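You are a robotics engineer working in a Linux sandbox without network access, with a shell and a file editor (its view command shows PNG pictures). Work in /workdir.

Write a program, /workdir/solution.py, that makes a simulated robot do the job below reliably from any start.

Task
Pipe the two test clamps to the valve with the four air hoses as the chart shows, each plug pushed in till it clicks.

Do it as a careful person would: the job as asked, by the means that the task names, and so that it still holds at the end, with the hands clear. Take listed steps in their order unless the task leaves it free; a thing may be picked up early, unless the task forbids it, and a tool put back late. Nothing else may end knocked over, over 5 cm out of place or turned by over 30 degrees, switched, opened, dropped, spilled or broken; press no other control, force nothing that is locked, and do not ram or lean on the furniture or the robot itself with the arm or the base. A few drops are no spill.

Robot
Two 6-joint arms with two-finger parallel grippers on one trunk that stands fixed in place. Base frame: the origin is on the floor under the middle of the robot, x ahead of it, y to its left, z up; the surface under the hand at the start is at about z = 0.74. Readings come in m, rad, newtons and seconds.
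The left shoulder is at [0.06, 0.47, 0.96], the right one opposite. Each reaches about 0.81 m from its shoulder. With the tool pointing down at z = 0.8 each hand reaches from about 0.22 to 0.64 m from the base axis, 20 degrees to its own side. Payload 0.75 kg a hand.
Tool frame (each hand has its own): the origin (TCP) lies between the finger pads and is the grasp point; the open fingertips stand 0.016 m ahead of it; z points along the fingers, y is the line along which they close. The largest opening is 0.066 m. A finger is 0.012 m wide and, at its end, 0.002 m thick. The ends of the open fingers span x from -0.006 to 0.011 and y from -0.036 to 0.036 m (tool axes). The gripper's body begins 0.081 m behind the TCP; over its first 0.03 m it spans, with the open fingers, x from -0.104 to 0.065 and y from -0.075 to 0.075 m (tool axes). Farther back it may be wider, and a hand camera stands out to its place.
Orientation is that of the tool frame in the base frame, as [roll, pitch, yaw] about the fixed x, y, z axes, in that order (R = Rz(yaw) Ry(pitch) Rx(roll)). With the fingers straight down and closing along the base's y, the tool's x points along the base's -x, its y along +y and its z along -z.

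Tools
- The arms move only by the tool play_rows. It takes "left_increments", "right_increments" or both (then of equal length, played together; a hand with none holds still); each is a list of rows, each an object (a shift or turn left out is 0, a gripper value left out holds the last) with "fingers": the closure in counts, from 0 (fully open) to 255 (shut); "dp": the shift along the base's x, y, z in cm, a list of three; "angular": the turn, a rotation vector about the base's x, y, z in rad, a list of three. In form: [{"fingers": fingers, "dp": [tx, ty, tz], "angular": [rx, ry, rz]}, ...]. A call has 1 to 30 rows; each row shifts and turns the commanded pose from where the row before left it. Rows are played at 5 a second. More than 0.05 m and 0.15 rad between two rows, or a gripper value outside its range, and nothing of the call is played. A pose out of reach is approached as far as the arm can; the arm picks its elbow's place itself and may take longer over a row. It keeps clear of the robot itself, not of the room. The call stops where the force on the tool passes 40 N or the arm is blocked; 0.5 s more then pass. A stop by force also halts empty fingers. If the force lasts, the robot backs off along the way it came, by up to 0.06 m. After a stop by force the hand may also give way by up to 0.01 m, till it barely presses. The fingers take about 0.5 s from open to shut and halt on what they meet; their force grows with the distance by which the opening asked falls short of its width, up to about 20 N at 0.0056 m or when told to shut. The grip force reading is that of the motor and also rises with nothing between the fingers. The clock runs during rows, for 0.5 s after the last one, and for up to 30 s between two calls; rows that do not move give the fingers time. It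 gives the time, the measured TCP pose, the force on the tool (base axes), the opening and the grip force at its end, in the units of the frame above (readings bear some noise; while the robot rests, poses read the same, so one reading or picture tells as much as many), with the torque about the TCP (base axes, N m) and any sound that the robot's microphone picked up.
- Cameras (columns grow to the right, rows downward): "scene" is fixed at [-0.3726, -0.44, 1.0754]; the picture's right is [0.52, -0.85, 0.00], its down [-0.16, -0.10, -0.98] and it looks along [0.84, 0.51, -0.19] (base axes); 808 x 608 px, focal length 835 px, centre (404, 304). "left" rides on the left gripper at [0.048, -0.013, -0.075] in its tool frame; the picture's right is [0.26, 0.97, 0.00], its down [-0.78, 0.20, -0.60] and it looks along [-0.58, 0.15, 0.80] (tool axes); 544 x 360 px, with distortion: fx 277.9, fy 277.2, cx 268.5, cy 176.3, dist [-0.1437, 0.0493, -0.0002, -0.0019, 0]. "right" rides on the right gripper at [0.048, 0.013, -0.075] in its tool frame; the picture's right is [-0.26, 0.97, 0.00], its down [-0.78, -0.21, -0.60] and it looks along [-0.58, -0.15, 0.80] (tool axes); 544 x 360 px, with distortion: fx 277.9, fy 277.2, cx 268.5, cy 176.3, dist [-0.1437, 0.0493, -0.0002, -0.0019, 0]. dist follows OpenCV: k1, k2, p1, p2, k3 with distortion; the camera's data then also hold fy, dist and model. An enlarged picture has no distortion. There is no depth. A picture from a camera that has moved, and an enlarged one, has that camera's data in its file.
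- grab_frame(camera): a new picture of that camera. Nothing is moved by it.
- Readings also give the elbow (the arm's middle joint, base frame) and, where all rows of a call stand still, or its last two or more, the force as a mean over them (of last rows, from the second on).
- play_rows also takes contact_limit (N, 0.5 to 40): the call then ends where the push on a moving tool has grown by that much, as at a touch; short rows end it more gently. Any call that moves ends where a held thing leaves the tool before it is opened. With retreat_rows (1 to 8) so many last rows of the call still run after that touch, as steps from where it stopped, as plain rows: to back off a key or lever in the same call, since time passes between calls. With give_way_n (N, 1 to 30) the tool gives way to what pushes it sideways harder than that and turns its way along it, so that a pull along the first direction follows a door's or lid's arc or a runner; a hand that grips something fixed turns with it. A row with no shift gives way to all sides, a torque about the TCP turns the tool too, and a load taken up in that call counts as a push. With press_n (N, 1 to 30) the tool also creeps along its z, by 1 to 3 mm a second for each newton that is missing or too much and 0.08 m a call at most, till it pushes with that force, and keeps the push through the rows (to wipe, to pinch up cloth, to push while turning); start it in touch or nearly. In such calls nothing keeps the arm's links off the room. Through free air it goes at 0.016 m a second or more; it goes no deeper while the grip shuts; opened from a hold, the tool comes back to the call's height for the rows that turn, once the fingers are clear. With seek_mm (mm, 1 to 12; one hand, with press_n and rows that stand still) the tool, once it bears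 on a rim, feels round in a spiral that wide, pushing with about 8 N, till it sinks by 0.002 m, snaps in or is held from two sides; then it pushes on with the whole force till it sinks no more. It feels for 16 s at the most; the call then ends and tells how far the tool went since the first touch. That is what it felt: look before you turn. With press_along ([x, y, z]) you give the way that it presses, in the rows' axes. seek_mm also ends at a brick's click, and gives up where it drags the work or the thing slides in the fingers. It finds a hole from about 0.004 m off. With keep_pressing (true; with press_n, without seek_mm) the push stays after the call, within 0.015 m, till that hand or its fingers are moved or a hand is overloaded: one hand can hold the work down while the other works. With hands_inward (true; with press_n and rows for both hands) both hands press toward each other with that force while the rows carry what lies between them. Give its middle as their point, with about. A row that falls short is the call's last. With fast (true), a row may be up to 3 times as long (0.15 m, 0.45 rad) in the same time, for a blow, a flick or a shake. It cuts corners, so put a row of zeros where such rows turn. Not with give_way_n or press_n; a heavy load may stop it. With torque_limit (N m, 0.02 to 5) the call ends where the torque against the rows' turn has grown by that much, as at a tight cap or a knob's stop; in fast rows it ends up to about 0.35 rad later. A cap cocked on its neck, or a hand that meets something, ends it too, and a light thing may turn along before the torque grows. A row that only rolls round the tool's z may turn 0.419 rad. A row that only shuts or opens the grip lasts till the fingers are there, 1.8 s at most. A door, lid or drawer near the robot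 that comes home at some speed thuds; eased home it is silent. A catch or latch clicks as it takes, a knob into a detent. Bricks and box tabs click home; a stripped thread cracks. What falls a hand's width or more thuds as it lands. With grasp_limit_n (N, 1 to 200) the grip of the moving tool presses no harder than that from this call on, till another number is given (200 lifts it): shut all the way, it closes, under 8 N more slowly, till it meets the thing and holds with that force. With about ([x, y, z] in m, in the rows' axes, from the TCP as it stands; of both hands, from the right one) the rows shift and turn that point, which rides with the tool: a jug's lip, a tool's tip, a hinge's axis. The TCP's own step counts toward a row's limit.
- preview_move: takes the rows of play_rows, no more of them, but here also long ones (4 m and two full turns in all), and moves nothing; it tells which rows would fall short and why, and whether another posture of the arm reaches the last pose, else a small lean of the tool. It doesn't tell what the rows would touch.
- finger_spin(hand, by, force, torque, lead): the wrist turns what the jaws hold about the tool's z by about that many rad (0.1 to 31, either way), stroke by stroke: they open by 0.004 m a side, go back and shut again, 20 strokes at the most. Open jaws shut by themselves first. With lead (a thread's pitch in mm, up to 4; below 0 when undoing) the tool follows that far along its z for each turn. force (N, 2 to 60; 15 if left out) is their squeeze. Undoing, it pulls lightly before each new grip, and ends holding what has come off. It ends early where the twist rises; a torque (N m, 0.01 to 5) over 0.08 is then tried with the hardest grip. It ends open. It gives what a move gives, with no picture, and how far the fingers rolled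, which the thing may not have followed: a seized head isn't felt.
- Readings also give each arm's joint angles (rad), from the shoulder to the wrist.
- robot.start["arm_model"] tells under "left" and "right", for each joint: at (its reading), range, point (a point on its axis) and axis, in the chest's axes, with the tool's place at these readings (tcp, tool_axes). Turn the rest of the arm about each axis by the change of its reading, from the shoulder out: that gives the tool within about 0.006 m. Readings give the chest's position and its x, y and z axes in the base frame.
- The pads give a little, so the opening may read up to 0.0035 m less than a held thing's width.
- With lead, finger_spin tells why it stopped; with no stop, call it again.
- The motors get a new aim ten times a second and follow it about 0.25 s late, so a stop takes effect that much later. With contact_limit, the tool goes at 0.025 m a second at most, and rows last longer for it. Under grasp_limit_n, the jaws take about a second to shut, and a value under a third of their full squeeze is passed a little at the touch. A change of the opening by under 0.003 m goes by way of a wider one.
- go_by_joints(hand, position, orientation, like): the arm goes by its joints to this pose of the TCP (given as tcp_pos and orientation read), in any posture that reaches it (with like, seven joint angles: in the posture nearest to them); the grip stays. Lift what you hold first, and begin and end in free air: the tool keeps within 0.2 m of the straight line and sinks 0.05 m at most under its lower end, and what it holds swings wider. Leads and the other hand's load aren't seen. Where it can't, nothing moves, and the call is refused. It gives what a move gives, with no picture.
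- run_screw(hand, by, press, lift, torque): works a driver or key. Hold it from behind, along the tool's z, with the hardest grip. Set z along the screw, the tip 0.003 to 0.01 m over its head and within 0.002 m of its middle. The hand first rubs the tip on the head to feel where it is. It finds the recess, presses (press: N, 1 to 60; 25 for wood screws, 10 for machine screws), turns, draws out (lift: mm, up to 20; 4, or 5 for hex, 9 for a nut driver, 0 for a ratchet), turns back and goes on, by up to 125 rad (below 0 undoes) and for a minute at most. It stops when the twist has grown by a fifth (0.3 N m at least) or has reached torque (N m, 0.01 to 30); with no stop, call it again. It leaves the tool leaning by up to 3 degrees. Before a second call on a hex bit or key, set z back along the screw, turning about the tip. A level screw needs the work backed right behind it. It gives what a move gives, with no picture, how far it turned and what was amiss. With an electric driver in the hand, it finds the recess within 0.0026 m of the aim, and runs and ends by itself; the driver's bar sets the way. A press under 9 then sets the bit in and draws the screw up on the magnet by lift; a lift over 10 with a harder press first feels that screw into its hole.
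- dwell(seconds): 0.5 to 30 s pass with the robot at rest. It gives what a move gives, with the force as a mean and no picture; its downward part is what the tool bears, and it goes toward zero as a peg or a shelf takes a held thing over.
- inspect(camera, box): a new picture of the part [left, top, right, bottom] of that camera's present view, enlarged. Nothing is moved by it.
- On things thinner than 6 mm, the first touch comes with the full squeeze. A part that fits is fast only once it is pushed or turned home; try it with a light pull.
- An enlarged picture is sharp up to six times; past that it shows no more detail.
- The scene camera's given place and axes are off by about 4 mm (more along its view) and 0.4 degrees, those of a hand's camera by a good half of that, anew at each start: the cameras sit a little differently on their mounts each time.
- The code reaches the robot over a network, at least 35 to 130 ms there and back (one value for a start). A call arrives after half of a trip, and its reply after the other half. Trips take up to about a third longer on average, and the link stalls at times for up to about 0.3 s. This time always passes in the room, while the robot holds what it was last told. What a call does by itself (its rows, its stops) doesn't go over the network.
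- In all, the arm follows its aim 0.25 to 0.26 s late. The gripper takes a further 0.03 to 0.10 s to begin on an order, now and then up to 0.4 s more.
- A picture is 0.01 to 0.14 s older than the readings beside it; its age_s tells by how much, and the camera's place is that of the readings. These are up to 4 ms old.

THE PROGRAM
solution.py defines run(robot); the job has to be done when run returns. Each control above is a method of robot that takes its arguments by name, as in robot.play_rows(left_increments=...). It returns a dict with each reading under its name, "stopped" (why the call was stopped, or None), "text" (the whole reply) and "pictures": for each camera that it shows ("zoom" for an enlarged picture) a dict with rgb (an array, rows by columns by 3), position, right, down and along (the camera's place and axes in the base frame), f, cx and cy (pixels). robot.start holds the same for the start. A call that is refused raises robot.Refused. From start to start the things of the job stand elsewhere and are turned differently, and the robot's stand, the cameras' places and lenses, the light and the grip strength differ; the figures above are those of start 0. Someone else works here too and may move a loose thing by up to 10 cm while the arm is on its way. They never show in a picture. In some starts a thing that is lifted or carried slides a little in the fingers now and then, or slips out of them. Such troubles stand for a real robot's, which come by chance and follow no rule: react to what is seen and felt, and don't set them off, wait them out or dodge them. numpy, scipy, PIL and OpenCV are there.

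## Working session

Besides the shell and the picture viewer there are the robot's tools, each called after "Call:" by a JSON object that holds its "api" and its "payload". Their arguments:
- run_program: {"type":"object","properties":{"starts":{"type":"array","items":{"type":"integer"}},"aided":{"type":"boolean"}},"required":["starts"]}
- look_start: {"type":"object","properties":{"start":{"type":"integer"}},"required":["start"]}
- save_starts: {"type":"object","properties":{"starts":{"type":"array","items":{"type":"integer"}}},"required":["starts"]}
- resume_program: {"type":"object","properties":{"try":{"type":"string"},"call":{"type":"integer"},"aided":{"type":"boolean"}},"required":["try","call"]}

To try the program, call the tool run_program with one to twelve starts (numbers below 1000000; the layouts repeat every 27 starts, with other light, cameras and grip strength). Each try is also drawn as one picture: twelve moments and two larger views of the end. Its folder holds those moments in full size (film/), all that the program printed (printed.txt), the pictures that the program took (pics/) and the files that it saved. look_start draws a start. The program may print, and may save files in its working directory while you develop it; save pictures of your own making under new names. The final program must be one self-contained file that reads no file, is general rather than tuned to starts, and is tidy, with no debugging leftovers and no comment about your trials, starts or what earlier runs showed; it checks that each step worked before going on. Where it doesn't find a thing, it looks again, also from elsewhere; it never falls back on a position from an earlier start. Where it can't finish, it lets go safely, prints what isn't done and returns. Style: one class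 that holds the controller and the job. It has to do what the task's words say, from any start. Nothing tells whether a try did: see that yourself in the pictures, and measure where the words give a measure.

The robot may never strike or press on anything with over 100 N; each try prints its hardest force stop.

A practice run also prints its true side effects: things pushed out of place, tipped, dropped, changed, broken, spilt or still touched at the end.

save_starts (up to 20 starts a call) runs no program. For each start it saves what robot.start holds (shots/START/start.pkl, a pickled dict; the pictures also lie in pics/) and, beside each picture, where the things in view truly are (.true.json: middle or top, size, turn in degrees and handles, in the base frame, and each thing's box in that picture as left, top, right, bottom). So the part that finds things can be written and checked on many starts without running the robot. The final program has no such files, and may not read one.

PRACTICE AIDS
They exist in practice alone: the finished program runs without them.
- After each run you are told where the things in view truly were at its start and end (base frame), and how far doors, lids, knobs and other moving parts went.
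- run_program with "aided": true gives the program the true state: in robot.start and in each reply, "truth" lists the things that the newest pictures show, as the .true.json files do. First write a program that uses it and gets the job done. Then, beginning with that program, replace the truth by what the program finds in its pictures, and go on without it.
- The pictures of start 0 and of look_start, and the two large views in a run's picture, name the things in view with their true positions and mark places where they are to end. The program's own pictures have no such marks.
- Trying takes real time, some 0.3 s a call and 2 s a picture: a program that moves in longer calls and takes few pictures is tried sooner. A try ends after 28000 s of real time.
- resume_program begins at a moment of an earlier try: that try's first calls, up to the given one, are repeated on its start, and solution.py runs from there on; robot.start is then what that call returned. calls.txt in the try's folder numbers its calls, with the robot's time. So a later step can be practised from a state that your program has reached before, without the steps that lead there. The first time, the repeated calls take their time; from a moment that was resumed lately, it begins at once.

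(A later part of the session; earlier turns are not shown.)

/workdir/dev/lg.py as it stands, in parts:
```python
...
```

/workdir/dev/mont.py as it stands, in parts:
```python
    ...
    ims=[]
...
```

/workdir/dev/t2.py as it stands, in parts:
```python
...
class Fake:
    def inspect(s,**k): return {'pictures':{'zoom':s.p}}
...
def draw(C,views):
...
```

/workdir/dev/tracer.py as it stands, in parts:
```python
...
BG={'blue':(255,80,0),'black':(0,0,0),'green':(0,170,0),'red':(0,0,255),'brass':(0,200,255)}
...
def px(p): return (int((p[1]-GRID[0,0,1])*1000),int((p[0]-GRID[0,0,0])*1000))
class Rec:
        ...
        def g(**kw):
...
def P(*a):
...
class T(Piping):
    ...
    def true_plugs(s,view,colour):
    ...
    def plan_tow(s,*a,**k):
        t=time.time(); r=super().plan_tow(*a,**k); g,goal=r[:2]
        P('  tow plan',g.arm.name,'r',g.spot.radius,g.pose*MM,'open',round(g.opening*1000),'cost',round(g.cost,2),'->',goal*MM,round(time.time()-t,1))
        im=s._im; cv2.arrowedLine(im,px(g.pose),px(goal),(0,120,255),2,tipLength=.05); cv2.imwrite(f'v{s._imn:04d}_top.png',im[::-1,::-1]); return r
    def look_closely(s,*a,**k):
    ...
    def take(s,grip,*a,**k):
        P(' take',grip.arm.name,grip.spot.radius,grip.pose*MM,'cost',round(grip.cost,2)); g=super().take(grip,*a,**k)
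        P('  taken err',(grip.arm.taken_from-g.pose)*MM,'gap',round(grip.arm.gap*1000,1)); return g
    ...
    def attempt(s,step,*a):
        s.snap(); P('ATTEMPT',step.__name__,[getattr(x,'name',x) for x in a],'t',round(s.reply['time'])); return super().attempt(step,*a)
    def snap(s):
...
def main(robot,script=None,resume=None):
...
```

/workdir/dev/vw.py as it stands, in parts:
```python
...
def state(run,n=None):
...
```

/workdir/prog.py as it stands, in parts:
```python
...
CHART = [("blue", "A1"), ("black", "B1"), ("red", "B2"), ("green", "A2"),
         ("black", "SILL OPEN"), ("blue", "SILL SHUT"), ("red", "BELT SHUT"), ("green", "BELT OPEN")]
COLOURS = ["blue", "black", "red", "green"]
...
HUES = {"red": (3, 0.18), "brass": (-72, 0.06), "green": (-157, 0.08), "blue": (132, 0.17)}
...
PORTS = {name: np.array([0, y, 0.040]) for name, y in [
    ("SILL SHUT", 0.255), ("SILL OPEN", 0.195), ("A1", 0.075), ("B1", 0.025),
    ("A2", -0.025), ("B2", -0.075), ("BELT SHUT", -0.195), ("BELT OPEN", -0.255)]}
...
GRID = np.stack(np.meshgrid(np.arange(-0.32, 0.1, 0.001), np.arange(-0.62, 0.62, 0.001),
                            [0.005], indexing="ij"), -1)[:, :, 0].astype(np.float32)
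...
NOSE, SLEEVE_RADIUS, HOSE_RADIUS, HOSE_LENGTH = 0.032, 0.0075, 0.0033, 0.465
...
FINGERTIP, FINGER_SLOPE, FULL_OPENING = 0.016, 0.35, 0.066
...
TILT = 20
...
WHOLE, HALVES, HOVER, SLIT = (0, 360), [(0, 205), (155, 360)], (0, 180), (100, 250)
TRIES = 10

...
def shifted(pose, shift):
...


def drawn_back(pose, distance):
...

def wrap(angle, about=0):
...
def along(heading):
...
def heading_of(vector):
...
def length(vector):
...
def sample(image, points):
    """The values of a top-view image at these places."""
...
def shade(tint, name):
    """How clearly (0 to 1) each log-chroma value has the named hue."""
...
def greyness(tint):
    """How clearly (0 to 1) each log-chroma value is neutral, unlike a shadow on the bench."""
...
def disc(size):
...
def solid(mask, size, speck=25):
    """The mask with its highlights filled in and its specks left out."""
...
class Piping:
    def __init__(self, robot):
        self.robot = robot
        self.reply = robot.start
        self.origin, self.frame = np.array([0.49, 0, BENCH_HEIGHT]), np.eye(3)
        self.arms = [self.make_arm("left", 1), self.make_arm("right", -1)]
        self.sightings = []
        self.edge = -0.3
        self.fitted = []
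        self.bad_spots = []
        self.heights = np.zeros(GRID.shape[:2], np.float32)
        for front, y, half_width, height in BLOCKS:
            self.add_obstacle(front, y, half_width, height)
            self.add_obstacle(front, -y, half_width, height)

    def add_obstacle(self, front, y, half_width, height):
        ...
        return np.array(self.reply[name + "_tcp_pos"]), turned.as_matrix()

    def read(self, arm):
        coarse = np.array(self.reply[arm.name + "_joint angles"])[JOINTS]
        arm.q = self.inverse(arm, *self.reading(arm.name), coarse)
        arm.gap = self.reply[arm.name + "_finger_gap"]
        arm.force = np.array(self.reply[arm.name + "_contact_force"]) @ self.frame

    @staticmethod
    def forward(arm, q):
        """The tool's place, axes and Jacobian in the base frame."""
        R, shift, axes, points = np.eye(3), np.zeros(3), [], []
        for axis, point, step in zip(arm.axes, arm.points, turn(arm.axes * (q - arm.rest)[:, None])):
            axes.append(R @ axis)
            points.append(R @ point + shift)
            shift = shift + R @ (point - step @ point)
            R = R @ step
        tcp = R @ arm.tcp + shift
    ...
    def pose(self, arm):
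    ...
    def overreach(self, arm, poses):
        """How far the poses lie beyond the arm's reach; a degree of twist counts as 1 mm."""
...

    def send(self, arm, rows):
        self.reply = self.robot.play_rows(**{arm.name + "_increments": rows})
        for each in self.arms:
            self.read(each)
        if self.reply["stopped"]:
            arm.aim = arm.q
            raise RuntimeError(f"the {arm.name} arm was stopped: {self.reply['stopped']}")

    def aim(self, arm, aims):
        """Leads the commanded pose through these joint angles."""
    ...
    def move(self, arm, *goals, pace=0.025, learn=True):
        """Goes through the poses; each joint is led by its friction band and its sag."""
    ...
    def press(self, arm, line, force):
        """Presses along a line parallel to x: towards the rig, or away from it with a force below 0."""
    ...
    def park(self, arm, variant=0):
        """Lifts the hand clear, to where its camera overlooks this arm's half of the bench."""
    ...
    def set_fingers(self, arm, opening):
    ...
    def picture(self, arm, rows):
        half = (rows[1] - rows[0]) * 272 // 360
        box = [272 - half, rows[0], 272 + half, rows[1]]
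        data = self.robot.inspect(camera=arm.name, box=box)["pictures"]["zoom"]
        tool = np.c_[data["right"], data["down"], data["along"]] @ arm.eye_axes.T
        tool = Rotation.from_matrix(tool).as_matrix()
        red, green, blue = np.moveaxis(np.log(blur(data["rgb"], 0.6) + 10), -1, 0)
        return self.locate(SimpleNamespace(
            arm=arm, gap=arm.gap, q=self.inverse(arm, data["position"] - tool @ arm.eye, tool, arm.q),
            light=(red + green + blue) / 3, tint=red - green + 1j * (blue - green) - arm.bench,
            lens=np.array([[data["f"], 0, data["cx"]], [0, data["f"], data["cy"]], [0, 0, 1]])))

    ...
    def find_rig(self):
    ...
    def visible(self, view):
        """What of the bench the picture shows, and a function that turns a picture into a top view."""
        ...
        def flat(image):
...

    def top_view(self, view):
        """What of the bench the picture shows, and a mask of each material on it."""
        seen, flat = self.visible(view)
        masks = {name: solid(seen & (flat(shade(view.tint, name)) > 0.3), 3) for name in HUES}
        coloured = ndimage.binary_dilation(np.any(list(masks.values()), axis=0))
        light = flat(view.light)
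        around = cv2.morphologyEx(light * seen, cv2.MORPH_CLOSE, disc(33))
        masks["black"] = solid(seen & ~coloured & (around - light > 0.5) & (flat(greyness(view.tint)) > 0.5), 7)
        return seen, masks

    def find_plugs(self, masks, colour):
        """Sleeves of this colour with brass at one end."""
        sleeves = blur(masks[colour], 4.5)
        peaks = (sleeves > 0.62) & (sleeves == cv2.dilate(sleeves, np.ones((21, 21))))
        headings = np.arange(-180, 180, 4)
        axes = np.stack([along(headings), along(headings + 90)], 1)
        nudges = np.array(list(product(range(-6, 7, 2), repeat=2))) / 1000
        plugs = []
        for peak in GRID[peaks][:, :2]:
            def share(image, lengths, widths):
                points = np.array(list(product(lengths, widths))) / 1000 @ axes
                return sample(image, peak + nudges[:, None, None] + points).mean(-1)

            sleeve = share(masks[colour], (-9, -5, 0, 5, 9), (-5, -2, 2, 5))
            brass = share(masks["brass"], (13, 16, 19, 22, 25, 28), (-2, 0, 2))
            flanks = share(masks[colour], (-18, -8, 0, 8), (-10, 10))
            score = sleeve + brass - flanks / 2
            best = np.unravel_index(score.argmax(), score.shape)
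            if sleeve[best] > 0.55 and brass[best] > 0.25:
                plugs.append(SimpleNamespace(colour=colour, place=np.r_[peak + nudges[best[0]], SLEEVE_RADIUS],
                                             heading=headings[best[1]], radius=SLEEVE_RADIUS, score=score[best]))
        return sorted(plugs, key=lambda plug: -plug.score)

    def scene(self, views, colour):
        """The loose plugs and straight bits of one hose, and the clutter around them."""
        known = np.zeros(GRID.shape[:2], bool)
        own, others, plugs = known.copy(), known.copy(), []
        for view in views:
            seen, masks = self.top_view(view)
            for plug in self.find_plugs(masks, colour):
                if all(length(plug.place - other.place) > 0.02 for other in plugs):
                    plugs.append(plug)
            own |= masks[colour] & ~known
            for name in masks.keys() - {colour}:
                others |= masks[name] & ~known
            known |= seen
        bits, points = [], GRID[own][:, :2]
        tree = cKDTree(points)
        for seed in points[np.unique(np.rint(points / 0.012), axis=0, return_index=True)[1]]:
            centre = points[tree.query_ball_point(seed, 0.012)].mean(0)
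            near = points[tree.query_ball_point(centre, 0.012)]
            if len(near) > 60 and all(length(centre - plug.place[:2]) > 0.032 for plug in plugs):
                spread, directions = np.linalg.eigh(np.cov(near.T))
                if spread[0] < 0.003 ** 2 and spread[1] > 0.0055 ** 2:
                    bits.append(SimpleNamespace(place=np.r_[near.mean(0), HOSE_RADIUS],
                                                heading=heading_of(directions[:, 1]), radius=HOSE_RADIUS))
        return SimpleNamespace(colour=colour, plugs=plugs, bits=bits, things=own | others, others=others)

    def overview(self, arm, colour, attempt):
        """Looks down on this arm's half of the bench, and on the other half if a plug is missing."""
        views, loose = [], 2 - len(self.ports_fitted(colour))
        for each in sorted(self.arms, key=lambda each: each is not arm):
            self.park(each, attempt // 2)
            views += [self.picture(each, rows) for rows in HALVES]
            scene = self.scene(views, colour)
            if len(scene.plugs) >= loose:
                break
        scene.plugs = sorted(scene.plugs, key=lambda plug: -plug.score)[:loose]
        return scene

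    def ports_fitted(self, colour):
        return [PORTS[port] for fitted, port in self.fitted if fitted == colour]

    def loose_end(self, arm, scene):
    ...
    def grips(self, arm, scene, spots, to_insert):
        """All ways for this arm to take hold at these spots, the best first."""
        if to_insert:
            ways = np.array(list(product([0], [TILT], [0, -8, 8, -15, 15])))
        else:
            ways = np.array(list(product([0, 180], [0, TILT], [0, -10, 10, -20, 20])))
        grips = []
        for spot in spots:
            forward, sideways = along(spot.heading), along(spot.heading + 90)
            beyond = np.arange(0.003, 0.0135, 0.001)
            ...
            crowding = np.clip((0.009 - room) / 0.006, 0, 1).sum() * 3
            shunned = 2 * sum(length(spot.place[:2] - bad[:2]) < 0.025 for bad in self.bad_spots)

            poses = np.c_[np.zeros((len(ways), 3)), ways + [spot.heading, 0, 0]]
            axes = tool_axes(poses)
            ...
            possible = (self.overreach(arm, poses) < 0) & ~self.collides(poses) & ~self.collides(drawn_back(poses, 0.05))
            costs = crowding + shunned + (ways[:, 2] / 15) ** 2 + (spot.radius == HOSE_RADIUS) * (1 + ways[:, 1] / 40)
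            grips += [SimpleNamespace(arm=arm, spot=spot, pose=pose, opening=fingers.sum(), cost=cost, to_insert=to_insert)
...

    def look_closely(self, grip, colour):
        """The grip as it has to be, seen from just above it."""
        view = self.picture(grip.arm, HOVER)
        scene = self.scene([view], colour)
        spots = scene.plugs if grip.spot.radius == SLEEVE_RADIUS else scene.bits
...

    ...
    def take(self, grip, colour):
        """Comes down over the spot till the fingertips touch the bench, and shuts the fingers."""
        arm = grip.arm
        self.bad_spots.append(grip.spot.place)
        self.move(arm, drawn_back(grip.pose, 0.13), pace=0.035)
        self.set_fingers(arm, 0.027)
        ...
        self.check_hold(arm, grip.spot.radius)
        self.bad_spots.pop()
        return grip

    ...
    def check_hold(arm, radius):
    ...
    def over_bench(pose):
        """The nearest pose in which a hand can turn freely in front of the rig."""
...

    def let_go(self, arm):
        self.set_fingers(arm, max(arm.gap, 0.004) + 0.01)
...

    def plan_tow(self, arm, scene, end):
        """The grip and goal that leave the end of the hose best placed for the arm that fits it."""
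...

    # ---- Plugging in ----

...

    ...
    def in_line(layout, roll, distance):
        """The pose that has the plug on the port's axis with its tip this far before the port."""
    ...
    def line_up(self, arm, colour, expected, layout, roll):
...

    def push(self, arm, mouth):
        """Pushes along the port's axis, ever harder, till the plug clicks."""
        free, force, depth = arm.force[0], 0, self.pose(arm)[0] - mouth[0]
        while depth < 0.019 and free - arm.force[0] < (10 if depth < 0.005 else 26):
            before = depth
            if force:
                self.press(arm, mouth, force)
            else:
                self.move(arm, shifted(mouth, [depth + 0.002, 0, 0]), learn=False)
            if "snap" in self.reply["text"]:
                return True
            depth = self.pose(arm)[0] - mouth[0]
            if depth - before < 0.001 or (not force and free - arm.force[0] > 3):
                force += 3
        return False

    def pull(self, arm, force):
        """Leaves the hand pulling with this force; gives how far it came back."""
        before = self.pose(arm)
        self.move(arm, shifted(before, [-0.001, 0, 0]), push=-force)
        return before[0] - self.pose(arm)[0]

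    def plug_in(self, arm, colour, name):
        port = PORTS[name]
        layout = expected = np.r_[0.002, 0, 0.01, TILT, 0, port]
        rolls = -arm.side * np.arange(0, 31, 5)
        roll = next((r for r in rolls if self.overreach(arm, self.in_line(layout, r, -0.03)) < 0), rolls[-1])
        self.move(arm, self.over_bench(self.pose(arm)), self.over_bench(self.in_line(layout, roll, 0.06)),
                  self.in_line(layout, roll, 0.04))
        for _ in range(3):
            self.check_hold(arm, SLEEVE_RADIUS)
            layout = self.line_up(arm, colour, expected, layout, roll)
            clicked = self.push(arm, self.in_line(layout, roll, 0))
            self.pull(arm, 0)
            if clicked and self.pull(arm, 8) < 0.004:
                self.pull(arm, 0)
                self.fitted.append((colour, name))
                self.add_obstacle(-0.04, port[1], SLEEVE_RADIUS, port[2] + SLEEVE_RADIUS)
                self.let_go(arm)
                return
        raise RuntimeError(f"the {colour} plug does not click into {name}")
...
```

```bash
cd /workdir && python3 dev/lg.py 016 50 300 v | cut -c1-120
```

```text
== 016_start1
[52] held [1.9 0.4 11.1 21.6 0.5] port [3.1 195.1 39.2] pose [-59.6 193.1 50 -0.3 20.1 -0.5] gap 13.5 1.3
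[55] held [2.1 0.3 10.7 22.5 0.6] port [3.5 195.2 39.3] pose [-48.4 193.6 50.8 -0.2 21.7 -0.1] gap 13.5 1.2
[60] push from [-3.2 0.3 0.2 0 0.1 0.1] mouth [-30.6 194.6 50 0 22.5 0] F [-5.6 1.1 1.2]
[61] [-1.4 -0.1 0.2 0 0.1 0.1] F [-4.8 2.7 0.7] gap 13.5
[62] [0.7 -0.2 0.3 0 0.1 0.1] F [-5 2.5 0.4] gap 13.5
[63] [2.3 -0.6 0 0.1 0.1 0.1] F [-5.1 2.9 0.5] gap 13.5
[64] [3.7 -0.1 -0.4 0.1 -0 0.2] F [-6.9 2 1.2] gap 13.5
[65] [4.6 -0 -0.6 0 -0.1 0.3] F [-6.2 2.4 3.7] gap 13.5
[66] [5.2 -0 -0.4 -0 -0.3 0.1] F [-8.2 1 2.3] gap 13.5
[67] [7.4 -0.1 -0.5 0 -0.2 0.1] F [-7.6 0.8 0.1] gap 13.5
[68] [8.6 -0.1 -0.1 0.1 -0.1 -0.1] F [-9.1 0.4 0.5] gap 13.5
[69] [8.9 -0.3 -0.2 0.2 -0.2 -0.2] F [-12.5 1.9 3] gap 13.5
[70] [9.5 -0.4 -0.3 0.1 -0.3 -0.2] F [-13.3 1.8 2.2] gap 13.5
[71] [10.1 -0 -0.4 0 -0.4 -0.1] F [-16.7 0.7 0.8] gap 13.5
[72] [11.1 -0.3 -0.5 0 -0.2 -0.1] F [-19.6 0.9 0.9] gap 13.5
[73] [12.7 -0.2 -0.5 0.1 -0.1 -0.2] F [-18 -0.1 -0.7] gap 13.5
[74] HEARD heard: snap
[74] [14.3 -0.4 -0.1 0.3 0 -0.2] F [-20.4 0.6 0.7] gap 13.5
[74] pushed True
[75] force 0 [14.3 -0.4 -0.1] F [-20.4 0.6 0.7] true [[0.52, 0.255, 0.779]]
[77] force 12 [15.1 -0.3 -0.3] F [-19.5 2 2.6] true [[0.521, 0.255, 0.779]]
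[79] force 1 [15.1 -0.4 -0.3] F [-10.9 1.8 6.3] true [[0.521, 0.255, 0.779]]
[81] force -1 [14.7 -0.2 -0] F [12 -4.4 -4.7] true [[0.521, 0.255, 0.779]]
[83] force -3 [14.6 0 0] F [16 -5.2 -5.2] true [[0.521, 0.255, 0.779]]
[85] force -6 [14.5 0.2 0.3] F [18 -5.6 -7.1] true [[0.521, 0.255, 0.779]]
[87] force -9 [12.8 0.2 0.2] F [19.1 -5.1 -5.5] true [[0.519, 0.255, 0.779]]
[89] force -12 [10 0.2 0.1] F [12.1 -2 -1] true [[0.515, 0.255, 0.779]]
[90] HEARD heard: pop
[91] force -15 [-3.5 -4.8 -3.8] F [2.7 -1.7 -1.9] true [[0.502, 0.25, 0.775]]
[93] force -18 [-22.6 -2.4 -11.6] F [5.5 -2.4 -2.6] true []
[95] force 1 [-22.6 1.6 -14] F [5.2 -3.4 -3.1] true []
[97] force 6 [-20.3 5.5 -13.2] F [2.1 -1 -3.6] true []
[99] force 12 [-14.5 8.4 -10.6] F [-0.2 -0.1 -2.6] true []
[101] force 15 [-4.9 8.8 -5] F [-1.6 0.9 -1.9] true [[0.501, 0.264, 0.774]]
[103] force 1 [-2.4 3.7 -0.8] F [-4.2 3.3 1.1] true [[0.503, 0.259, 0.778]]
[103] let go left [-33 198.2 49.1 0.5 22.5 -0.1] gap 13.7
[108] force 0 [-52.2 3.8 122.3] F [2.4 -1 -1.7] true []
[108] END fitted [] t 104.0 real 159
== 016_start2
[53] held [3.7 2 10.7 21.4 -0.3] port [0.8 195.9 40.3] pose [-59.5 193.4 49.4 -0.1 20 -0.4] gap 13.5 1.4
[56] held [3.9 2 10.3 21.8 -0.5] port [0.8 195.7 40.2] pose [-49.5 194.2 51.4 -0 21.4 -0.3] gap 13.5 1.4
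[61] push from [-3.8 1.1 -0.1 -0 0 0.3] mouth [-31.4 194 51.3 0 21.8 0] F [-4.6 2.5 1.6]
[62] [-1.5 0.2 -0.3 -0 0.1 0.2] F [-4.7 3 1.4] gap 13.5
[63] [1.2 0.7 0.1 -0.1 0.1 0] F [-5.8 3.9 0.4] gap 13.5
[64] [2.4 -0.3 0 -0.1 -0.2 0.1] F [-6 3.6 1.3] gap 13.5
[65] [2.9 -0.4 0 -0.1 -0 0.1] F [-7.5 3.7 2.6] gap 13.5
[66] [4.5 -0 0 -0.1 -0.3 0.1] F [-7.1 0.4 0.5] gap 13.5
[67] [5.8 -0.5 0 0.1 0.1 -0] F [-5.1 0.5 1.7] gap 13.5
[68] [6.6 -0.3 0 0 0.1 -0] F [-9.7 2.7 3.4] gap 13.5
[69] [7 -0 0.1 -0.2 0 -0.1] F [-11.1 2.9 2.8] gap 13.5
[70] [7.5 0.1 0.2 -0.3 -0.1 -0.1] F [-12.7 0.2 2.2] gap 13.5
[71] [8.4 -0.1 0.1 -0.2 -0.2 0.1] F [-17.2 3.3 2.1] gap 13.5
[72] [9.6 0 0.2 -0.1 -0.3 -0.1] F [-18.5 -2 1.8] gap 13.5
[73] [10 -0.1 0.1 -0 -0.3 -0.1] F [-22.5 3.8 4.7] gap 13.5
[74] [11.9 0.1 0.4 -0.2 -0.1 -0] F [-19.4 0.7 1] gap 13.5
[75] HEARD heard: snap
[75] [13.6 -0 0.3 -0.2 0 -0] F [-23.2 2.4 3.8] gap 13.5
[75] pushed True
[76] force 0 [13.6 -0 0.3] F [-23.2 2.4 3.8] true [[0.521, 0.205, 0.779]]
[78] force 12 [13.6 -0.1 0.2] F [-18.4 1.1 5.4] true [[0.521, 0.205, 0.779]]
[80] force 1 [13.7 -0.4 0.2] F [-5.1 -1.3 8.5] true [[0.521, 0.205, 0.779]]
[82] force -1 [13.3 -0.3 1] F [13 -8.6 -4.8] true [[0.521, 0.205, 0.779]]
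[84] force -3 [13.1 -0.3 1.4] F [15.7 -7.5 -6.1] true [[0.521, 0.205, 0.779]]
[86] force -6 [12.5 -0.4 1.4] F [16.3 -7.3 -5.3] true [[0.52, 0.205, 0.779]]
[88] force -9 [11.4 -0.6 1.1] F [16.1 -4.9 -2.7] true [[0.519, 0.205, 0.779]]
[90] force -12 [6.6 -0.7 0.9] F [9.6 -1.8 1.6] true [[0.513, 0.205, 0.779]]
[91] HEARD heard: pop
[92] force -15 [-9.4 -6.6 -4.8] F [3.5 -1.6 -2] true [[0.498, 0.199, 0.773]]
[94] force -18 [-30 -6.7 -10.2] F [5.7 -4.8 -2.9] true []
[96] force 1 [-31.1 1.8 -12.9] F [4.5 -5.3 -3.5] true []
[98] force 6 [-27.1 5.5 -11.8] F [4.5 -3.4 -3.6] true []
[100] force 12 [-18.8 9.9 -8.5] F [-1 0.2 -3] true []
[102] force 15 [-4.4 10.8 0.6] F [-3.2 2.1 -1.5] true [[0.504, 0.216, 0.779]]
[104] force 1 [-1.4 4.1 0.8] F [-4.8 3.1 0] true [[0.506, 0.209, 0.779]]
[104] let go left [-32.8 198.1 52.1 0.3 22 0] gap 13.5
[109] force 0 [-49.2 2.8 122.8] F [0.4 -0.3 -2.9] true []
[109] END fitted [] t 115.2 real 161
```

```bash
cd /workdir && python3 - <<'E'
s=open('prog.py').read()
# sounds
s=s.replace('''        self.reply = self.robot.play_rows(**{arm.name + "_increments": rows})
''','''        self.reply = self.listen(self.robot.play_rows(**{arm.name + "_increments": rows}))
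''')
s=s.replace('''    def send(self''','''    def listen(self, reply):
        self.heard += "".join(line for line in reply["text"].splitlines() if "heard" in line)
        return reply

    def send(self''')
s=s.replace('''self.robot.inspect(camera=arm.name, box=box)["pictures"]["zoom"]''','''self.listen(self.robot.inspect(camera=arm.name, box=box))["pictures"]["zoom"]''')
s=s.replace('''        self.bad_spots = []
        self.heights = np.zeros(GRID.shape[:2], np.float32)
''','''        self.tries = dict.fromkeys(COLOURS, 0)
        self.tried_spots = []
        self.heard = ""
        self.heights = np.zeros(GRID.shape[:2], np.float32)
''')
a=s.index("    def top_view"); b=s.index("    def find_plugs")
s=s[:a]+'''    def top_view(self, view):
        """Adds to a picture what of the bench it shows, and a mask of each material on it."""
        view.seen, flat = self.visible(view)
        view.masks = {name: solid(view.seen & (flat(shade(view.tint, name)) > 0.3), 3) for name in HUES}
        coloured = ndimage.binary_dilation(np.any(list(view.masks.values()), axis=0))
        light = flat(view.light)
        dark = cv2.morphologyEx(light * view.seen, cv2.MORPH_CLOSE, disc(33)) - light > 0.5
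        view.masks["black"] = solid(view.seen & ~coloured & dark & (flat(greyness(view.tint)) > 0.5), 7)
        return view

'''+s[b:]
a=s.index("    def scene("); b=s.index("    @staticmethod\n    def material_maps")
s=s[:a]+'''    def scene(self, views, colour):
        """The loose plugs and straight bits of one hose, and the clutter around them."""
        known = np.zeros(GRID.shape[:2], bool)
        own, others, plugs = known.copy(), known.copy(), []
        for view in views:
            for plug in self.find_plugs(view.masks, colour):
                if all(length(plug.place - other.place) > 0.035 for other in plugs):
                    plugs.append(plug)
            own |= view.masks[colour] & ~known
            for name in view.masks.keys() - {colour}:
                others |= view.masks[name] & ~known
            known |= view.seen
        anchors = self.ports_fitted(colour)
        bits, points = [], GRID[own][:, :2]
        tree = cKDTree(points)
        for seed in points[np.unique(np.rint(points / 0.012), axis=0, return_index=True)[1]]:
            centre = points[tree.query_ball_point(seed, 0.012)].mean(0)
            near = points[tree.query_ball_point(centre, 0.012)]
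            if (len(near) > 60 and all(length(centre - plug.place[:2]) > 0.032 for plug in plugs)
                    and all(length(centre - anchor[:2]) > 0.15 for anchor in anchors)):
                spread, directions = np.linalg.eigh(np.cov(near.T))
                if spread[0] < 0.003 ** 2 and spread[1] > 0.0055 ** 2:
                    bits.append(SimpleNamespace(place=np.r_[near.mean(0), HOSE_RADIUS],
                                                heading=heading_of(directions[:, 1]), radius=HOSE_RADIUS))
        return SimpleNamespace(colour=colour, arm=self.arm_for(colour), anchors=anchors, bits=bits,
                               plugs=sorted(plugs, key=lambda plug: -plug.score)[:2 - len(anchors)],
                               things=own | others, others=others)

    def overview(self, variant):
        """Top views of the bench from both hands: first of the half under each, then of the rest."""
        for arm in self.arms:
            self.park(arm, variant)
        views = [self.top_view(self.picture(arm, rows)) for arm in self.arms for rows in HALVES]
        under = [SimpleNamespace(seen=view.seen & (GRID[..., 1] * view.arm.side > -0.05), masks=view.masks) for view in views]
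        return views

    def ports_fitted(self, colour):
        return [PORTS[port] for fitted, port in self.fitted if fitted == colour]

    def arm_for(self, colour):
        return self.arms[int(sum(PORTS[port][1] for each, port in CHART if each == colour) < 0)]

    @staticmethod
    def loose_end(scene):
        """The end of the hose that is to go in next: of two, the one farther from its arm."""
        ends = list(scene.plugs)
        known = scene.anchors + [plug.place for plug in ends]
        if len(known) < 2 and scene.bits:
            start = known[0] if known else np.array([0, scene.arm.side, 0])
            ends.append(max(scene.bits, key=lambda bit: length(bit.place - start)))
        return min(ends, key=lambda end: scene.arm.side * end.place[1], default=None)

'''+s[b:]
s=s.replace('''        views = [self.top_view(self.picture(arm, rows)) for arm in self.arms for rows in HALVES]
        under = [SimpleNamespace(seen=view.seen & (GRID[..., 1] * view.arm.side > -0.05), masks=view.masks) for view in views]
        return views
''','''        return [self.top_view(self.picture(arm, rows)) for arm in self.arms for rows in HALVES]
''').replace("Top views of the bench from both hands: first of the half under each, then of the rest.","Top views of the bench from both hands.")
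s=s.replace('''        for view in views:
            for plug in self.find_plugs''','''        for view in sorted(views, key=lambda view: view.arm is not arm):
            for plug in self.find_plugs''').replace('''        known = np.zeros(GRID.shape[:2], bool)
        own, others''','''        arm, known = self.arm_for(colour), np.zeros(GRID.shape[:2], bool)
        own, others''').replace("arm=self.arm_for(colour), anchors","arm=arm, anchors")
s=s.replace('''            shunned = 2 * sum(length(spot.place[:2] - bad[:2]) < 0.025 for bad in self.bad_spots)
''','').replace("costs = crowding + shunned + ","costs = crowding + ")
s=s.replace('''        view = self.picture(grip.arm, HOVER)
        scene''','''        view = self.top_view(self.picture(grip.arm, HOVER))
        scene''')
s=s.replace("        self.bad_spots.append(grip.spot.place)\n","        self.tried_spots.append(grip.spot.place)\n").replace("        self.bad_spots.pop()\n","        self.tried_spots.pop()\n")
a=s.index("    def plan_tow"); b=s.index("    # ---- Plugging in")
s=s[:a]+'''    def plan_tow(self, scene, end):
        """The grip and goal that leave the end of the hose best placed for the arm that fits it."""
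        def beyond(values, limit):
            return 100 * np.maximum(values - limit, 0)

        arm, side = scene.arm, scene.arm.side
        goals = np.array(list(product(np.arange(-0.07, self.edge + 0.05, -0.02), np.arange(-0.15, 0.58, 0.02) * side)))
        clearance = cv2.distanceTransform((~scene.others).astype(np.uint8), cv2.DIST_L2, 5) / 1000
        spots = [spot for spot in scene.plugs + scene.bits if length(spot.place - end.place) > 0.035]
        heading, ones = heading_of(end.place[:2] - goals), np.ones(len(goals))
        best = (np.inf, None, None)
        for grip in [grip for each in self.arms for grip in self.grips(each, scene, spots, False)]:
            to_end = (end.place - grip.spot.place)[:2]
            trail = length(to_end)
            rest = max(HOSE_LENGTH - trail, 0)
            landing = goals + trail * along(heading)
            picks = np.c_[landing, 0.016 * ones, heading, TILT * ones, 0 * ones]
            flip = 180 * (along(grip.pose[3]) @ to_end < 0)
            drops = np.c_[goals, (grip.pose[2] + 0.003) * ones, heading + flip, grip.pose[4] * ones, 0 * ones]
            cost = (grip.cost + (grip.arm is not arm) + 2 * length(goals - grip.spot.place[:2])
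                    + 2 * sum(length(grip.spot.place - tried) < 0.025 for tried in self.tried_spots)
                    + beyond(self.overreach(arm, picks), -0.04)
                    + beyond(landing[:, 0], -0.08) / 4 + beyond(self.edge - landing[:, 0], -0.05)
                    + beyond(-goals[:, 0], 0.11) / 5
                    + beyond(-sample(clearance, landing), -0.035) / 2 + beyond(-sample(clearance, goals), -0.03) / 3)
            possible = (length(end.place[:2] - goals) > trail + 0.04) & (self.overreach(grip.arm, drops) < 0)
            if scene.anchors:
                slack = max(rest - 0.08, length(grip.spot.place - scene.anchors[0]))
                possible &= length(goals - scene.anchors[0][:2]) < slack
            else:
                lead = goals - min(rest, 0.2) * along(heading)
                cost += (6 * min(rest, trail) + beyond(-side * landing[:, 1], -0.09) / 2 + beyond(side * lead[:, 1], 0.6)
                         + beyond(self.edge - lead[:, 0], -0.08) + beyond(lead[:, 0], -0.04) / 3)
            choice = np.where(possible, cost, np.inf).argmin()
            if possible[choice] and cost[choice] < best[0]:
                best = (cost[choice], grip, drops[choice])
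        if best[1] is None:
            raise RuntimeError(f"the {scene.colour} hose offers no hold")
        return best[1:]

    def tow(self, scene, end):
        """Drags the hose so that its end trails to a free place within its arm's reach."""
        grip, goal = self.plan_tow(scene, end)
        arm = self.take(grip, scene.colour).arm
        back = np.r_[0.05 * along(heading_of(end.place - goal[:3])), 0]
        self.move(arm, self.over_bench(self.pose(arm)), self.over_bench(shifted(goal, back)), goal)
        self.let_go(arm)

'''+s[b:]
a=s.index("    def push(")
s=s[:a]+'''    def push(self, arm, mouth):
        """Pushes along the port's axis, ever harder, till the plug clicks home."""
        free, force, depth = arm.force[0], 0, self.pose(arm)[0] - mouth[0]
        self.heard = ""
        while "snap" not in self.heard and depth < 0.02 and force < (10 if depth < 0.005 else 40):
            before = depth
            if force:
                self.press(arm, mouth, force)
            else:
                self.move(arm, shifted(mouth, [depth + 0.002, 0, 0]), learn=False)
            depth, resistance = self.pose(arm)[0] - mouth[0], free - arm.force[0]
            if depth - before < 0.001 or (not force and resistance > 3):
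                force += 3
            if resistance > 26:
                break
        if "snap" in self.heard:
            self.press(arm, mouth, min(force, 12))
        self.aim(arm, [arm.q + arm.sag])
        return "snap" in self.heard

    def plug_in(self, grip, colour, name):
        arm, port = self.take(grip, colour).arm, PORTS[name]
        layout = expected = np.r_[0.002, 0, 0.0103, TILT, 0, port]
        rolls = -arm.side * np.arange(0, 31, 5)
        roll = next((r for r in rolls if self.overreach(arm, self.in_line(layout, r, -0.03)) < 0), rolls[-1])
        self.move(arm, self.over_bench(self.pose(arm)), self.over_bench(self.in_line(layout, roll, 0.055)),
                  self.in_line(layout, roll, 0.04))
        for _ in range(3):
            self.check_hold(arm, SLEEVE_RADIUS)
            layout = self.line_up(arm, colour, expected, layout, roll)
            if self.push(arm, self.in_line(layout, roll, 0)):
                self.fitted.append((colour, name))
                self.tries[colour] = 0
                self.add_obstacle(-0.04, port[1], SLEEVE_RADIUS, port[2] + SLEEVE_RADIUS)
                self.let_go(arm)
                return
        raise RuntimeError(f"the {colour} plug does not click into {name}")

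    # ---- The job ----

    def recover(self):
        """Lays back what a hand still holds and lifts both hands clear."""
        for arm in self.arms:
            if arm.taken_from is not None and arm.gap > 0.002 and self.pose(arm)[2] > 0.03:
                above = drawn_back(arm.taken_from, 0.04)
                self.move(arm, shifted(self.pose(arm), [-0.03, 0, 0]), self.over_bench(self.pose(arm)),
                          self.over_bench(above), above, drawn_back(arm.taken_from, 0.003))
            if self.pose(arm)[2] < 0.1:
                self.let_go(arm)
            self.set_fingers(arm, FULL_OPENING)

    def next_step(self, views):
        """The colour, method and arguments of the most promising step, or None.

        First each hose is brought over to the side of its arm, then its inner end goes in.
        """
        options = []
        for colour in COLOURS:
            steps = [step for step in CHART if step[0] == colour and step not in self.fitted]
            scene = self.scene(views, colour) if steps else None
            end = scene and self.loose_end(scene)
            if not end:
                continue
            tries = self.tries[colour]
            grips = self.grips(scene.arm, scene, [end], True) if end.radius == SLEEVE_RADIUS else []
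            astray = not scene.anchors and (scene.arm.side * end.place[1] < 0.04 - 0.02 * tries
                                            or any(plug.place[0] < self.edge + 0.02 for plug in scene.plugs))
            rank = 2 * tries + CHART.index(steps[0]) / 2
            if astray:
                options.append((rank - 6, colour, self.tow, (scene, end)))
            elif grips and grips[0].cost < 2.5 + tries / 2:
                options.append((rank + grips[0].cost, colour, self.plug_in, (grips[0], *steps[0])))
            else:
                options.append((rank + 5, colour, self.tow, (scene, end)))
        return min(options, key=lambda option: option[0])[1:] if options else None

    def attempt(self, step, *arguments):
        try:
            step(*arguments)
            return True
        except RuntimeError as setback:
            print(f"Setback: {setback}.")
            self.recover()

    def work(self):
        self.find_rig()
        self.pipe()

    def pipe(self):
        setbacks = 0
        for _ in range(ROUNDS):
            if len(self.fitted) == len(CHART):
                break
            choice = self.next_step(self.overview(setbacks))
            if choice:
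                colour, step, arguments = choice
                self.tries[colour] += 1
            if not choice or not self.attempt(step, *arguments):
                setbacks += 1
        for arm in self.arms:
            self.park(arm)


def run(robot):
    Piping(robot).work()
'''
s=s.replace("TRIES = 10","ROUNDS = 24")
open('prog.py','w').write(s)

s=open('dev/tracer.py').read()
a=s.index("    def scene("); b=s.index("    def plan_tow")
s=s[:a]+'''    def draw(s,views):
        im=np.full(GRID.shape,150,np.uint8); known=np.zeros(GRID.shape[:2],bool)
        for v in views:
            f=v.seen&~known; im[f]=255
            for n in v.masks: im[f&v.masks[n]]=BG[n]
            known|=v.seen
        return im
    def overview(s,*a):
        s.snap(); P('ROUND t',round(s.reply['time']),'fitted',len(s.fitted)); V=super().overview(*a); s._im=s.draw(V); s._imn=s.robot.n; s.save(); return V
    def save(s): cv2.imwrite(f'v{s._imn:04d}_top.png',s._im[::-1,::-1][40:])
    def scene(s,views,colour,*a,**k):
        S=super().scene(views,colour,*a,**k)
        im=s._im if len(views)>1 else s.draw(views)
        for p in S.plugs: cv2.line(im,px(p.place),px(p.place[:2]+.05*along(p.heading)),(255,0,255),2)
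        for p in S.bits: cv2.circle(im,px(p.place),1,(0,255,255),-1)
        if len(views)>1: s.save()
        else: cv2.imwrite(f'v{s.robot.n:04d}_near.png',im[::-1,::-1])
        P('  scene',colour,len(views),[(np.round(p.place[:2]*1000),int(p.heading),round(float(p.score),2)) for p in S.plugs],len(S.bits),'| true',list({(*np.round(p[:3]*1000).astype(int).tolist(),int(wrap(h))) for v in views for p,h in s.true_plugs(v,colour)}))
        return S
'''+s[b:]
s=s.replace("im=s._im; cv2.arrowedLine(im,px(g.pose),px(goal),(0,120,255),2,tipLength=.05); cv2.imwrite(f'v{s._imn:04d}_top.png',im[::-1,::-1]); return r","cv2.arrowedLine(s._im,px(g.pose),px(goal),(0,120,255),2,tipLength=.05); s.save(); return r")
s=s.replace("P(' take',","cv2.circle(s._im,px(grip.pose),16,(0,120,255),2); s.save(); P(' take',")
s=s.replace("s.snap(); P('ATTEMPT',step.__name__,[getattr(x,'name',x) for x in a],'t',round(s.reply['time'])); return","P('ATTEMPT',step.__name__,[getattr(x,'colour',x) for x in a if isinstance(x,str) or hasattr(x,'anchors')]); return")
a=s.index("    def pull("); b=s.index("    def let_go"); s=s[:a]+s[b:]
open('dev/tracer.py','w').write(s)
E
cat > solution.py <<'E'
import sys; sys.path[:0]=['/workdir/dev']
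import tracer
def run(robot): tracer.main(robot)
E
python3 -c "
import sys; sys.path[:0]=['dev']
from vw import *
C=state('015_start0',28); C.tries=dict.fromkeys(COLOURS,0); C.tried_spots=[]
import time;t=time.time()
V=[C.top_view(view(C,'015_start0',n)) for n in (29,30,31,32)]
c,f,a=C.next_step(V); print(c,f.__name__,time.time()-t); g,goal=C.plan_tow(*a); print(g.pose*1000,goal*1000,time.time()-t)
"
```

```text
blue tow 0.9864237308502197
[  -58.7   280.5    16.  95934.1     0.      0. ] [  -70.    510.     19.  95011.6     0.      0. ] 1.5582358837127686
```

Call:
{"api": "run_program", "payload": {"starts": [0,1,2,3,4,5], "aided": true}}

```text
start 0: the program ran to its end; ended at 1052 s after 938 calls; force stops 1, the hardest at 55 N; side effects: none; picture: runs/017_start0/film.png
truly, at the start (base frame, m): blue air hose middle [0.446, 0.097, 0.746]; blue hose plug middle [0.424, 0.334, 0.747], turned 7.0 degrees; blue hose plug middle [0.475, -0.14, 0.747], turned -176.0 degrees; black air hose middle [0.389, -0.012, 0.743]; black hose plug middle [0.372, 0.224, 0.747], turned -2.0 degrees; black hose plug middle [0.449, -0.241, 0.747], turned -166.0 degrees; green air hose middle [0.428, 0.107, 0.745]; green hose plug middle [0.441, 0.345, 0.747], turned 5.0 degrees; green hose plug middle [0.393, -0.129, 0.748], turned 166.0 degrees; red air hose middle [0.3, -0.13, 0.743]; red hose plug middle [0.329, -0.366, 0.747], turned -174.0 degrees
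truly, at the end (base frame, m): blue air hose middle [0.352, 0.174, 0.764]; blue hose plug middle [0.471, 0.265, 0.78], turned 90.0 degrees; blue hose plug middle [0.471, 0.085, 0.78], turned 90.0 degrees; black air hose middle [0.349, 0.122, 0.762]; black hose plug middle [0.471, 0.205, 0.78], turned -91.0 degrees; black hose plug middle [0.471, 0.035, 0.78], turned -90.0 degrees; green air hose middle [0.266, -0.058, 0.715]; green hose plug middle [0.471, -0.015, 0.781], turned -88.0 degrees; green hose plug middle [0.16, -0.088, 0.536], turned 95.0 degrees; red air hose middle [0.35, -0.104, 0.771]; red hose plug middle [0.471, -0.065, 0.78], turned -91.0 degrees; red hose plug middle [0.471, -0.185, 0.78], turned -90.0 degrees
Setback: no hold on the blue hose where it was seen.
Setback: the red plug does not click into BELT SHUT.
Setback: no hold on the blue hose where it was seen.
Setback: the green plug does not click into A2.
Setback: the right fingers do not hold what they should.
Setback: the right arm was stopped: stopped in row 3 (right hand): the force on the tool passed its limit at 55 N (the readings are from after the stop); the commanded pose is now the measured one.
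Setback: the green hose offers no hold.
fitted 7

start 1: the program ran to its end; ended at 768 s after 793 calls; force stops 0; side effects: none; picture: runs/017_start1/film.png
truly, at the start (base frame, m): blue air hose middle [0.463, 0.145, 0.743]; blue hose plug middle [0.454, 0.383, 0.747], turned 4.0 degrees; blue hose plug middle [0.483, -0.092, 0.747], turned -176.0 degrees; black air hose middle [0.42, -0.08, 0.743]; black hose plug middle [0.425, 0.158, 0.747], turned 0.0 degrees; black hose plug middle [0.426, -0.318, 0.747], turned -180.0 degrees; green air hose middle [0.375, 0.213, 0.743]; green hose plug middle [0.374, 0.451, 0.747], turned 2.0 degrees; green hose plug middle [0.388, -0.024, 0.747], turned -178.0 degrees; red air hose middle [0.364, 0.012, 0.743]; red hose plug middle [0.351, 0.25, 0.747], turned 5.0 degrees; red hose plug middle [0.388, -0.225, 0.747], turned -176.0 degrees
truly, at the end (base frame, m): blue air hose middle [0.402, 0.209, 0.759]; blue hose plug middle [0.52, 0.315, 0.78], turned -90.0 degrees; blue hose plug middle [0.521, 0.135, 0.78], turned -90.0 degrees; black air hose middle [0.4, 0.178, 0.765]; black hose plug middle [0.52, 0.255, 0.779], turned 90.0 degrees; black hose plug middle [0.521, 0.085, 0.78], turned 91.0 degrees; green air hose middle [0.406, -0.08, 0.762]; green hose plug middle [0.52, 0.035, 0.78], turned -88.0 degrees; green hose plug middle [0.521, -0.195, 0.78], turned -90.0 degrees; red air hose middle [0.398, -0.073, 0.76]; red hose plug middle [0.521, -0.015, 0.78], turned -90.0 degrees; red hose plug middle [0.521, -0.135, 0.78], turned -90.0 degrees
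Setback: the black plug does not click into SILL OPEN.
fitted 8

start 2: the program ran to its end; ended at 1061 s after 829 calls; force stops 0; side effects: rig blue a on the floor; rig blue b on the floor; picture: runs/017_start2/film.png
truly, at the start (base frame, m): blue air hose middle [0.46, -0.048, 0.743]; blue hose plug middle [0.462, 0.19, 0.747], turned 1.0 degrees; blue hose plug middle [0.468, -0.286, 0.747], turned -179.0 degrees; black air hose middle [0.403, -0.021, 0.743]; black hose plug middle [0.416, 0.217, 0.747], turned -2.0 degrees; black hose plug middle [0.403, -0.259, 0.747], turned 178.0 degrees; green air hose middle [0.365, 0.105, 0.743]; green hose plug middle [0.382, 0.342, 0.747], turned -3.0 degrees; green hose plug middle [0.359, -0.133, 0.747], turned 177.0 degrees; red air hose middle [0.322, -0.042, 0.743]; red hose plug middle [0.331, 0.196, 0.747], turned -1.0 degrees; red hose plug middle [0.324, -0.28, 0.747], turned 179.0 degrees
truly, at the end (base frame, m): blue air hose middle [0.42, 0.773, 0.154]; blue hose plug middle [0.412, 0.671, 0.037], turned 102.0 degrees; black air hose middle [0.315, 0.043, 0.712]; black hose plug middle [0.212, 0.052, 0.529], turned 70.0 degrees; black hose plug middle [0.521, 0.035, 0.78], turned -91.0 degrees; green air hose middle [0.317, -0.019, 0.712]; green hose plug middle [0.521, -0.015, 0.78], turned -90.0 degrees; green hose plug middle [0.219, -0.026, 0.526], turned 124.0 degrees; red air hose middle [0.397, -0.123, 0.761]; red hose plug middle [0.521, -0.065, 0.78], turned -90.0 degrees; red hose plug middle [0.521, -0.185, 0.78], turned -90.0 degrees
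Setback: the left fingers do not hold what they should.
Setback: the right fingers do not hold what they should.
Setback: the left fingers do not hold what they should.
Setback: the right fingers do not hold what they should.
Setback: the left fingers do not hold what they should.
Setback: the right fingers do not hold what they should.
Setback: the left fingers do not hold what they should.
Setback: the right fingers do not hold what they should.
Setback: the left fingers do not hold what they should.
Setback: the right fingers do not hold what they should.
Setback: the left fingers do not hold what they should.
Setback: the right fingers do not hold what they should.
Setback: the left fingers do not hold what they should.
fitted 4

start 3: the program ran to its end; ended at 890 s after 838 calls; force stops 1, the hardest at 45 N; side effects: rig green is still touched; rig red is still touched; picture: runs/017_start3/film.png
truly, at the start (base frame, m): blue air hose middle [0.451, 0.098, 0.743]; blue hose plug middle [0.453, 0.336, 0.747], turned 1.0 degrees; blue hose plug middle [0.46, -0.14, 0.747], turned -179.0 degrees; black air hose middle [0.434, -0.096, 0.743]; black hose plug middle [0.421, 0.142, 0.747], turned 4.0 degrees; black hose plug middle [0.458, -0.333, 0.747], turned -176.0 degrees; green air hose middle [0.492, 0.038, 0.743]; green hose plug middle [0.504, 0.276, 0.747], turned -2.0 degrees; green hose plug middle [0.491, -0.2, 0.747], turned 178.0 degrees; red air hose middle [0.317, -0.069, 0.743]; red hose plug middle [0.311, 0.169, 0.747], turned 3.0 degrees; red hose plug middle [0.334, -0.307, 0.747], turned -177.0 degrees
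truly, at the end (base frame, m): blue air hose middle [0.401, 0.172, 0.76]; blue hose plug middle [0.521, 0.265, 0.78], turned -90.0 degrees; blue hose plug middle [0.521, 0.085, 0.78], turned -90.0 degrees; black air hose middle [0.399, 0.121, 0.762]; black hose plug middle [0.521, 0.205, 0.78], turned -90.0 degrees; black hose plug middle [0.521, 0.035, 0.78], turned -90.0 degrees; green air hose middle [0.326, -0.092, 0.72]; green hose plug middle [0.519, -0.016, 0.78], turned -86.0 degrees; green hose plug middle [0.208, -0.141, 0.558], turned -177.0 degrees; red air hose middle [0.396, -0.125, 0.761]; red hose plug middle [0.521, -0.065, 0.78], turned -89.0 degrees; red hose plug middle [0.521, -0.185, 0.78], turned -90.0 degrees
Setback: the blue plug does not click into A1.
Setback: the red plug does not click into BELT SHUT.
Setback: no hold on the red hose where it was seen.
Setback: the right arm was stopped: stopped in row 5 (right hand): the held thing left the tool; the commanded pose is now the measured one.
Setback: no hold on the green hose where it was seen.
Setback: the right arm was stopped: stopped in row 24 (right hand): the force on the tool passed its limit at 45 N (the readings are from after the stop); the commanded pose is now the measured one.
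~~~~~~~~^^^^^^^^^^^^^^^^^^^^^^^^^^^^^^^^^^^^^^^^^^^^^^^^^^^^^^^^^^^^^^^^^^^^
  File "/workdir/prog.py", line 355, in send
    self.reply = self.listen(self.robot.play_rows(**{arm.name + "_increments": rows}))
                             ~~~~~~~~~~~~~~~~~~~~^^^^^^^^^^^^^^^^^^^^^^^^^^^^^^^^^^^^
  File "/workdir/dev/tracer.py", line 15, in g
    r=f(**kw); s.n+=1
           ~~~~~~~~~~~~^^
Refused: -38 is not a number from 0 to 255

start 4: the program ran to its end; ended at 904 s after 783 calls; force stops 0; side effects: none; picture: runs/017_start4/film.png
truly, at the start (base frame, m): blue air hose middle [0.416, -0.016, 0.743]; blue hose plug middle [0.412, 0.222, 0.747], turned 2.0 degrees; blue hose plug middle [0.43, -0.253, 0.747], turned -178.0 degrees; black air hose middle [0.452, -0.088, 0.743]; black hose plug middle [0.457, 0.15, 0.747], turned 0.0 degrees; black hose plug middle [0.459, -0.326, 0.747], turned -180.0 degrees; green air hose middle [0.364, 0.027, 0.743]; green hose plug middle [0.347, 0.264, 0.747], turned 6.0 degrees; green hose plug middle [0.393, -0.21, 0.747], turned -175.0 degrees; red air hose middle [0.327, -0.022, 0.743]; red hose plug middle [0.31, 0.215, 0.747], turned 5.0 degrees; red hose plug middle [0.355, -0.258, 0.747], turned -175.0 degrees
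truly, at the end (base frame, m): blue air hose middle [0.275, 0.132, 0.73]; blue hose plug middle [0.164, 0.153, 0.553], turned 63.0 degrees; blue hose plug middle [0.471, 0.085, 0.78], turned -90.0 degrees; black air hose middle [0.348, 0.118, 0.78]; black hose plug middle [0.471, 0.205, 0.78], turned 90.0 degrees; black hose plug middle [0.471, 0.035, 0.779], turned 90.0 degrees; green air hose middle [0.357, -0.13, 0.759]; green hose plug middle [0.471, -0.015, 0.78], turned -89.0 degrees; green hose plug middle [0.471, -0.245, 0.78], turned -90.0 degrees; red air hose middle [0.376, -0.1, 0.803]; red hose plug middle [0.471, -0.065, 0.779], turned -90.0 degrees; red hose plug middle [0.471, -0.185, 0.78], turned -90.0 degrees
Setback: the left fingers do not hold what they should.
Setback: the green plug does not click into BELT OPEN.
Setback: the left fingers do not hold what they should.
Setback: no hold on the blue hose where it was seen.
Setback: no hold on the blue hose where it was seen.
Setback: no hold on the blue hose where it was seen.
Setback: the blue hose offers no hold.
Setback: no hold on the blue hose where it was seen.
fitted 7

start 5: the program ran to its end; ended at 202 s after 159 calls; force stops 1, the hardest at 54 N; side effects: none; picture: runs/017_start5/film.png
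truly, at the start (base frame, m): blue air hose middle [0.345, 0.034, 0.746]; blue hose plug middle [0.261, 0.256, 0.747], turned 31.0 degrees; blue hose plug middle [0.389, -0.199, 0.747], turned -179.0 degrees; black air hose middle [0.307, 0.026, 0.746]; black hose plug middle [0.371, 0.253, 0.747], turned -4.0 degrees; green air hose middle [0.302, -0.056, 0.745]; green hose plug middle [0.364, -0.287, 0.747], turned -169.0 degrees; red air hose middle [0.276, -0.033, 0.743]; red hose plug middle [0.328, 0.199, 0.747], turned -13.0 degrees; red hose plug middle [0.243, -0.269, 0.747], turned 171.0 degrees
truly, at the end (base frame, m): blue air hose middle [0.292, 0.365, 0.747]; blue hose plug middle [0.286, 0.603, 0.748], turned 179.0 degrees; blue hose plug middle [0.297, 0.126, 0.747], turned 0.0 degrees; black air hose middle [0.302, 0.259, 0.745]; black hose plug middle [0.341, 0.494, 0.748], turned -7.0 degrees; black hose plug middle [0.26, 0.024, 0.749], turned 166.0 degrees; green air hose middle [0.304, -0.054, 0.745]; green hose plug middle [0.373, -0.282, 0.748], turned -168.0 degrees; red air hose middle [0.359, -0.343, 0.743]; red hose plug middle [0.336, -0.106, 0.748], turned 7.0 degrees; hose chart middle [0.761, -0.138, 0.873], turned -88.0 degrees
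Setback: no hold on the green hose where it was seen.
Setback: the right fingers do not hold what they should.
Setback: the right arm was stopped: stopped in row 26 (right hand): the force on the tool passed its limit at 54 N (the readings are from after the stop); the commanded pose is now the measured one.
~~~~~~~~^^^^^^^^^^^^^^^^^^^^^^^^^^^^^^^^^^^^^^^^^^^^^^^^^^^^^^^^^^^^^^^^^^^^
  File "/workdir/prog.py", line 355, in send
    self.reply = self.listen(self.robot.play_rows(**{arm.name + "_increments": rows}))
                             ~~~~~~~~~~~~~~~~~~~~^^^^^^^^^^^^^^^^^^^^^^^^^^^^^^^^^^^^
  File "/workdir/dev/tracer.py", line 15, in g
    r=f(**kw); s.n+=1
           ~~~~~~~~~~~~^^
Refused: -38 is not a number from 0 to 255
```

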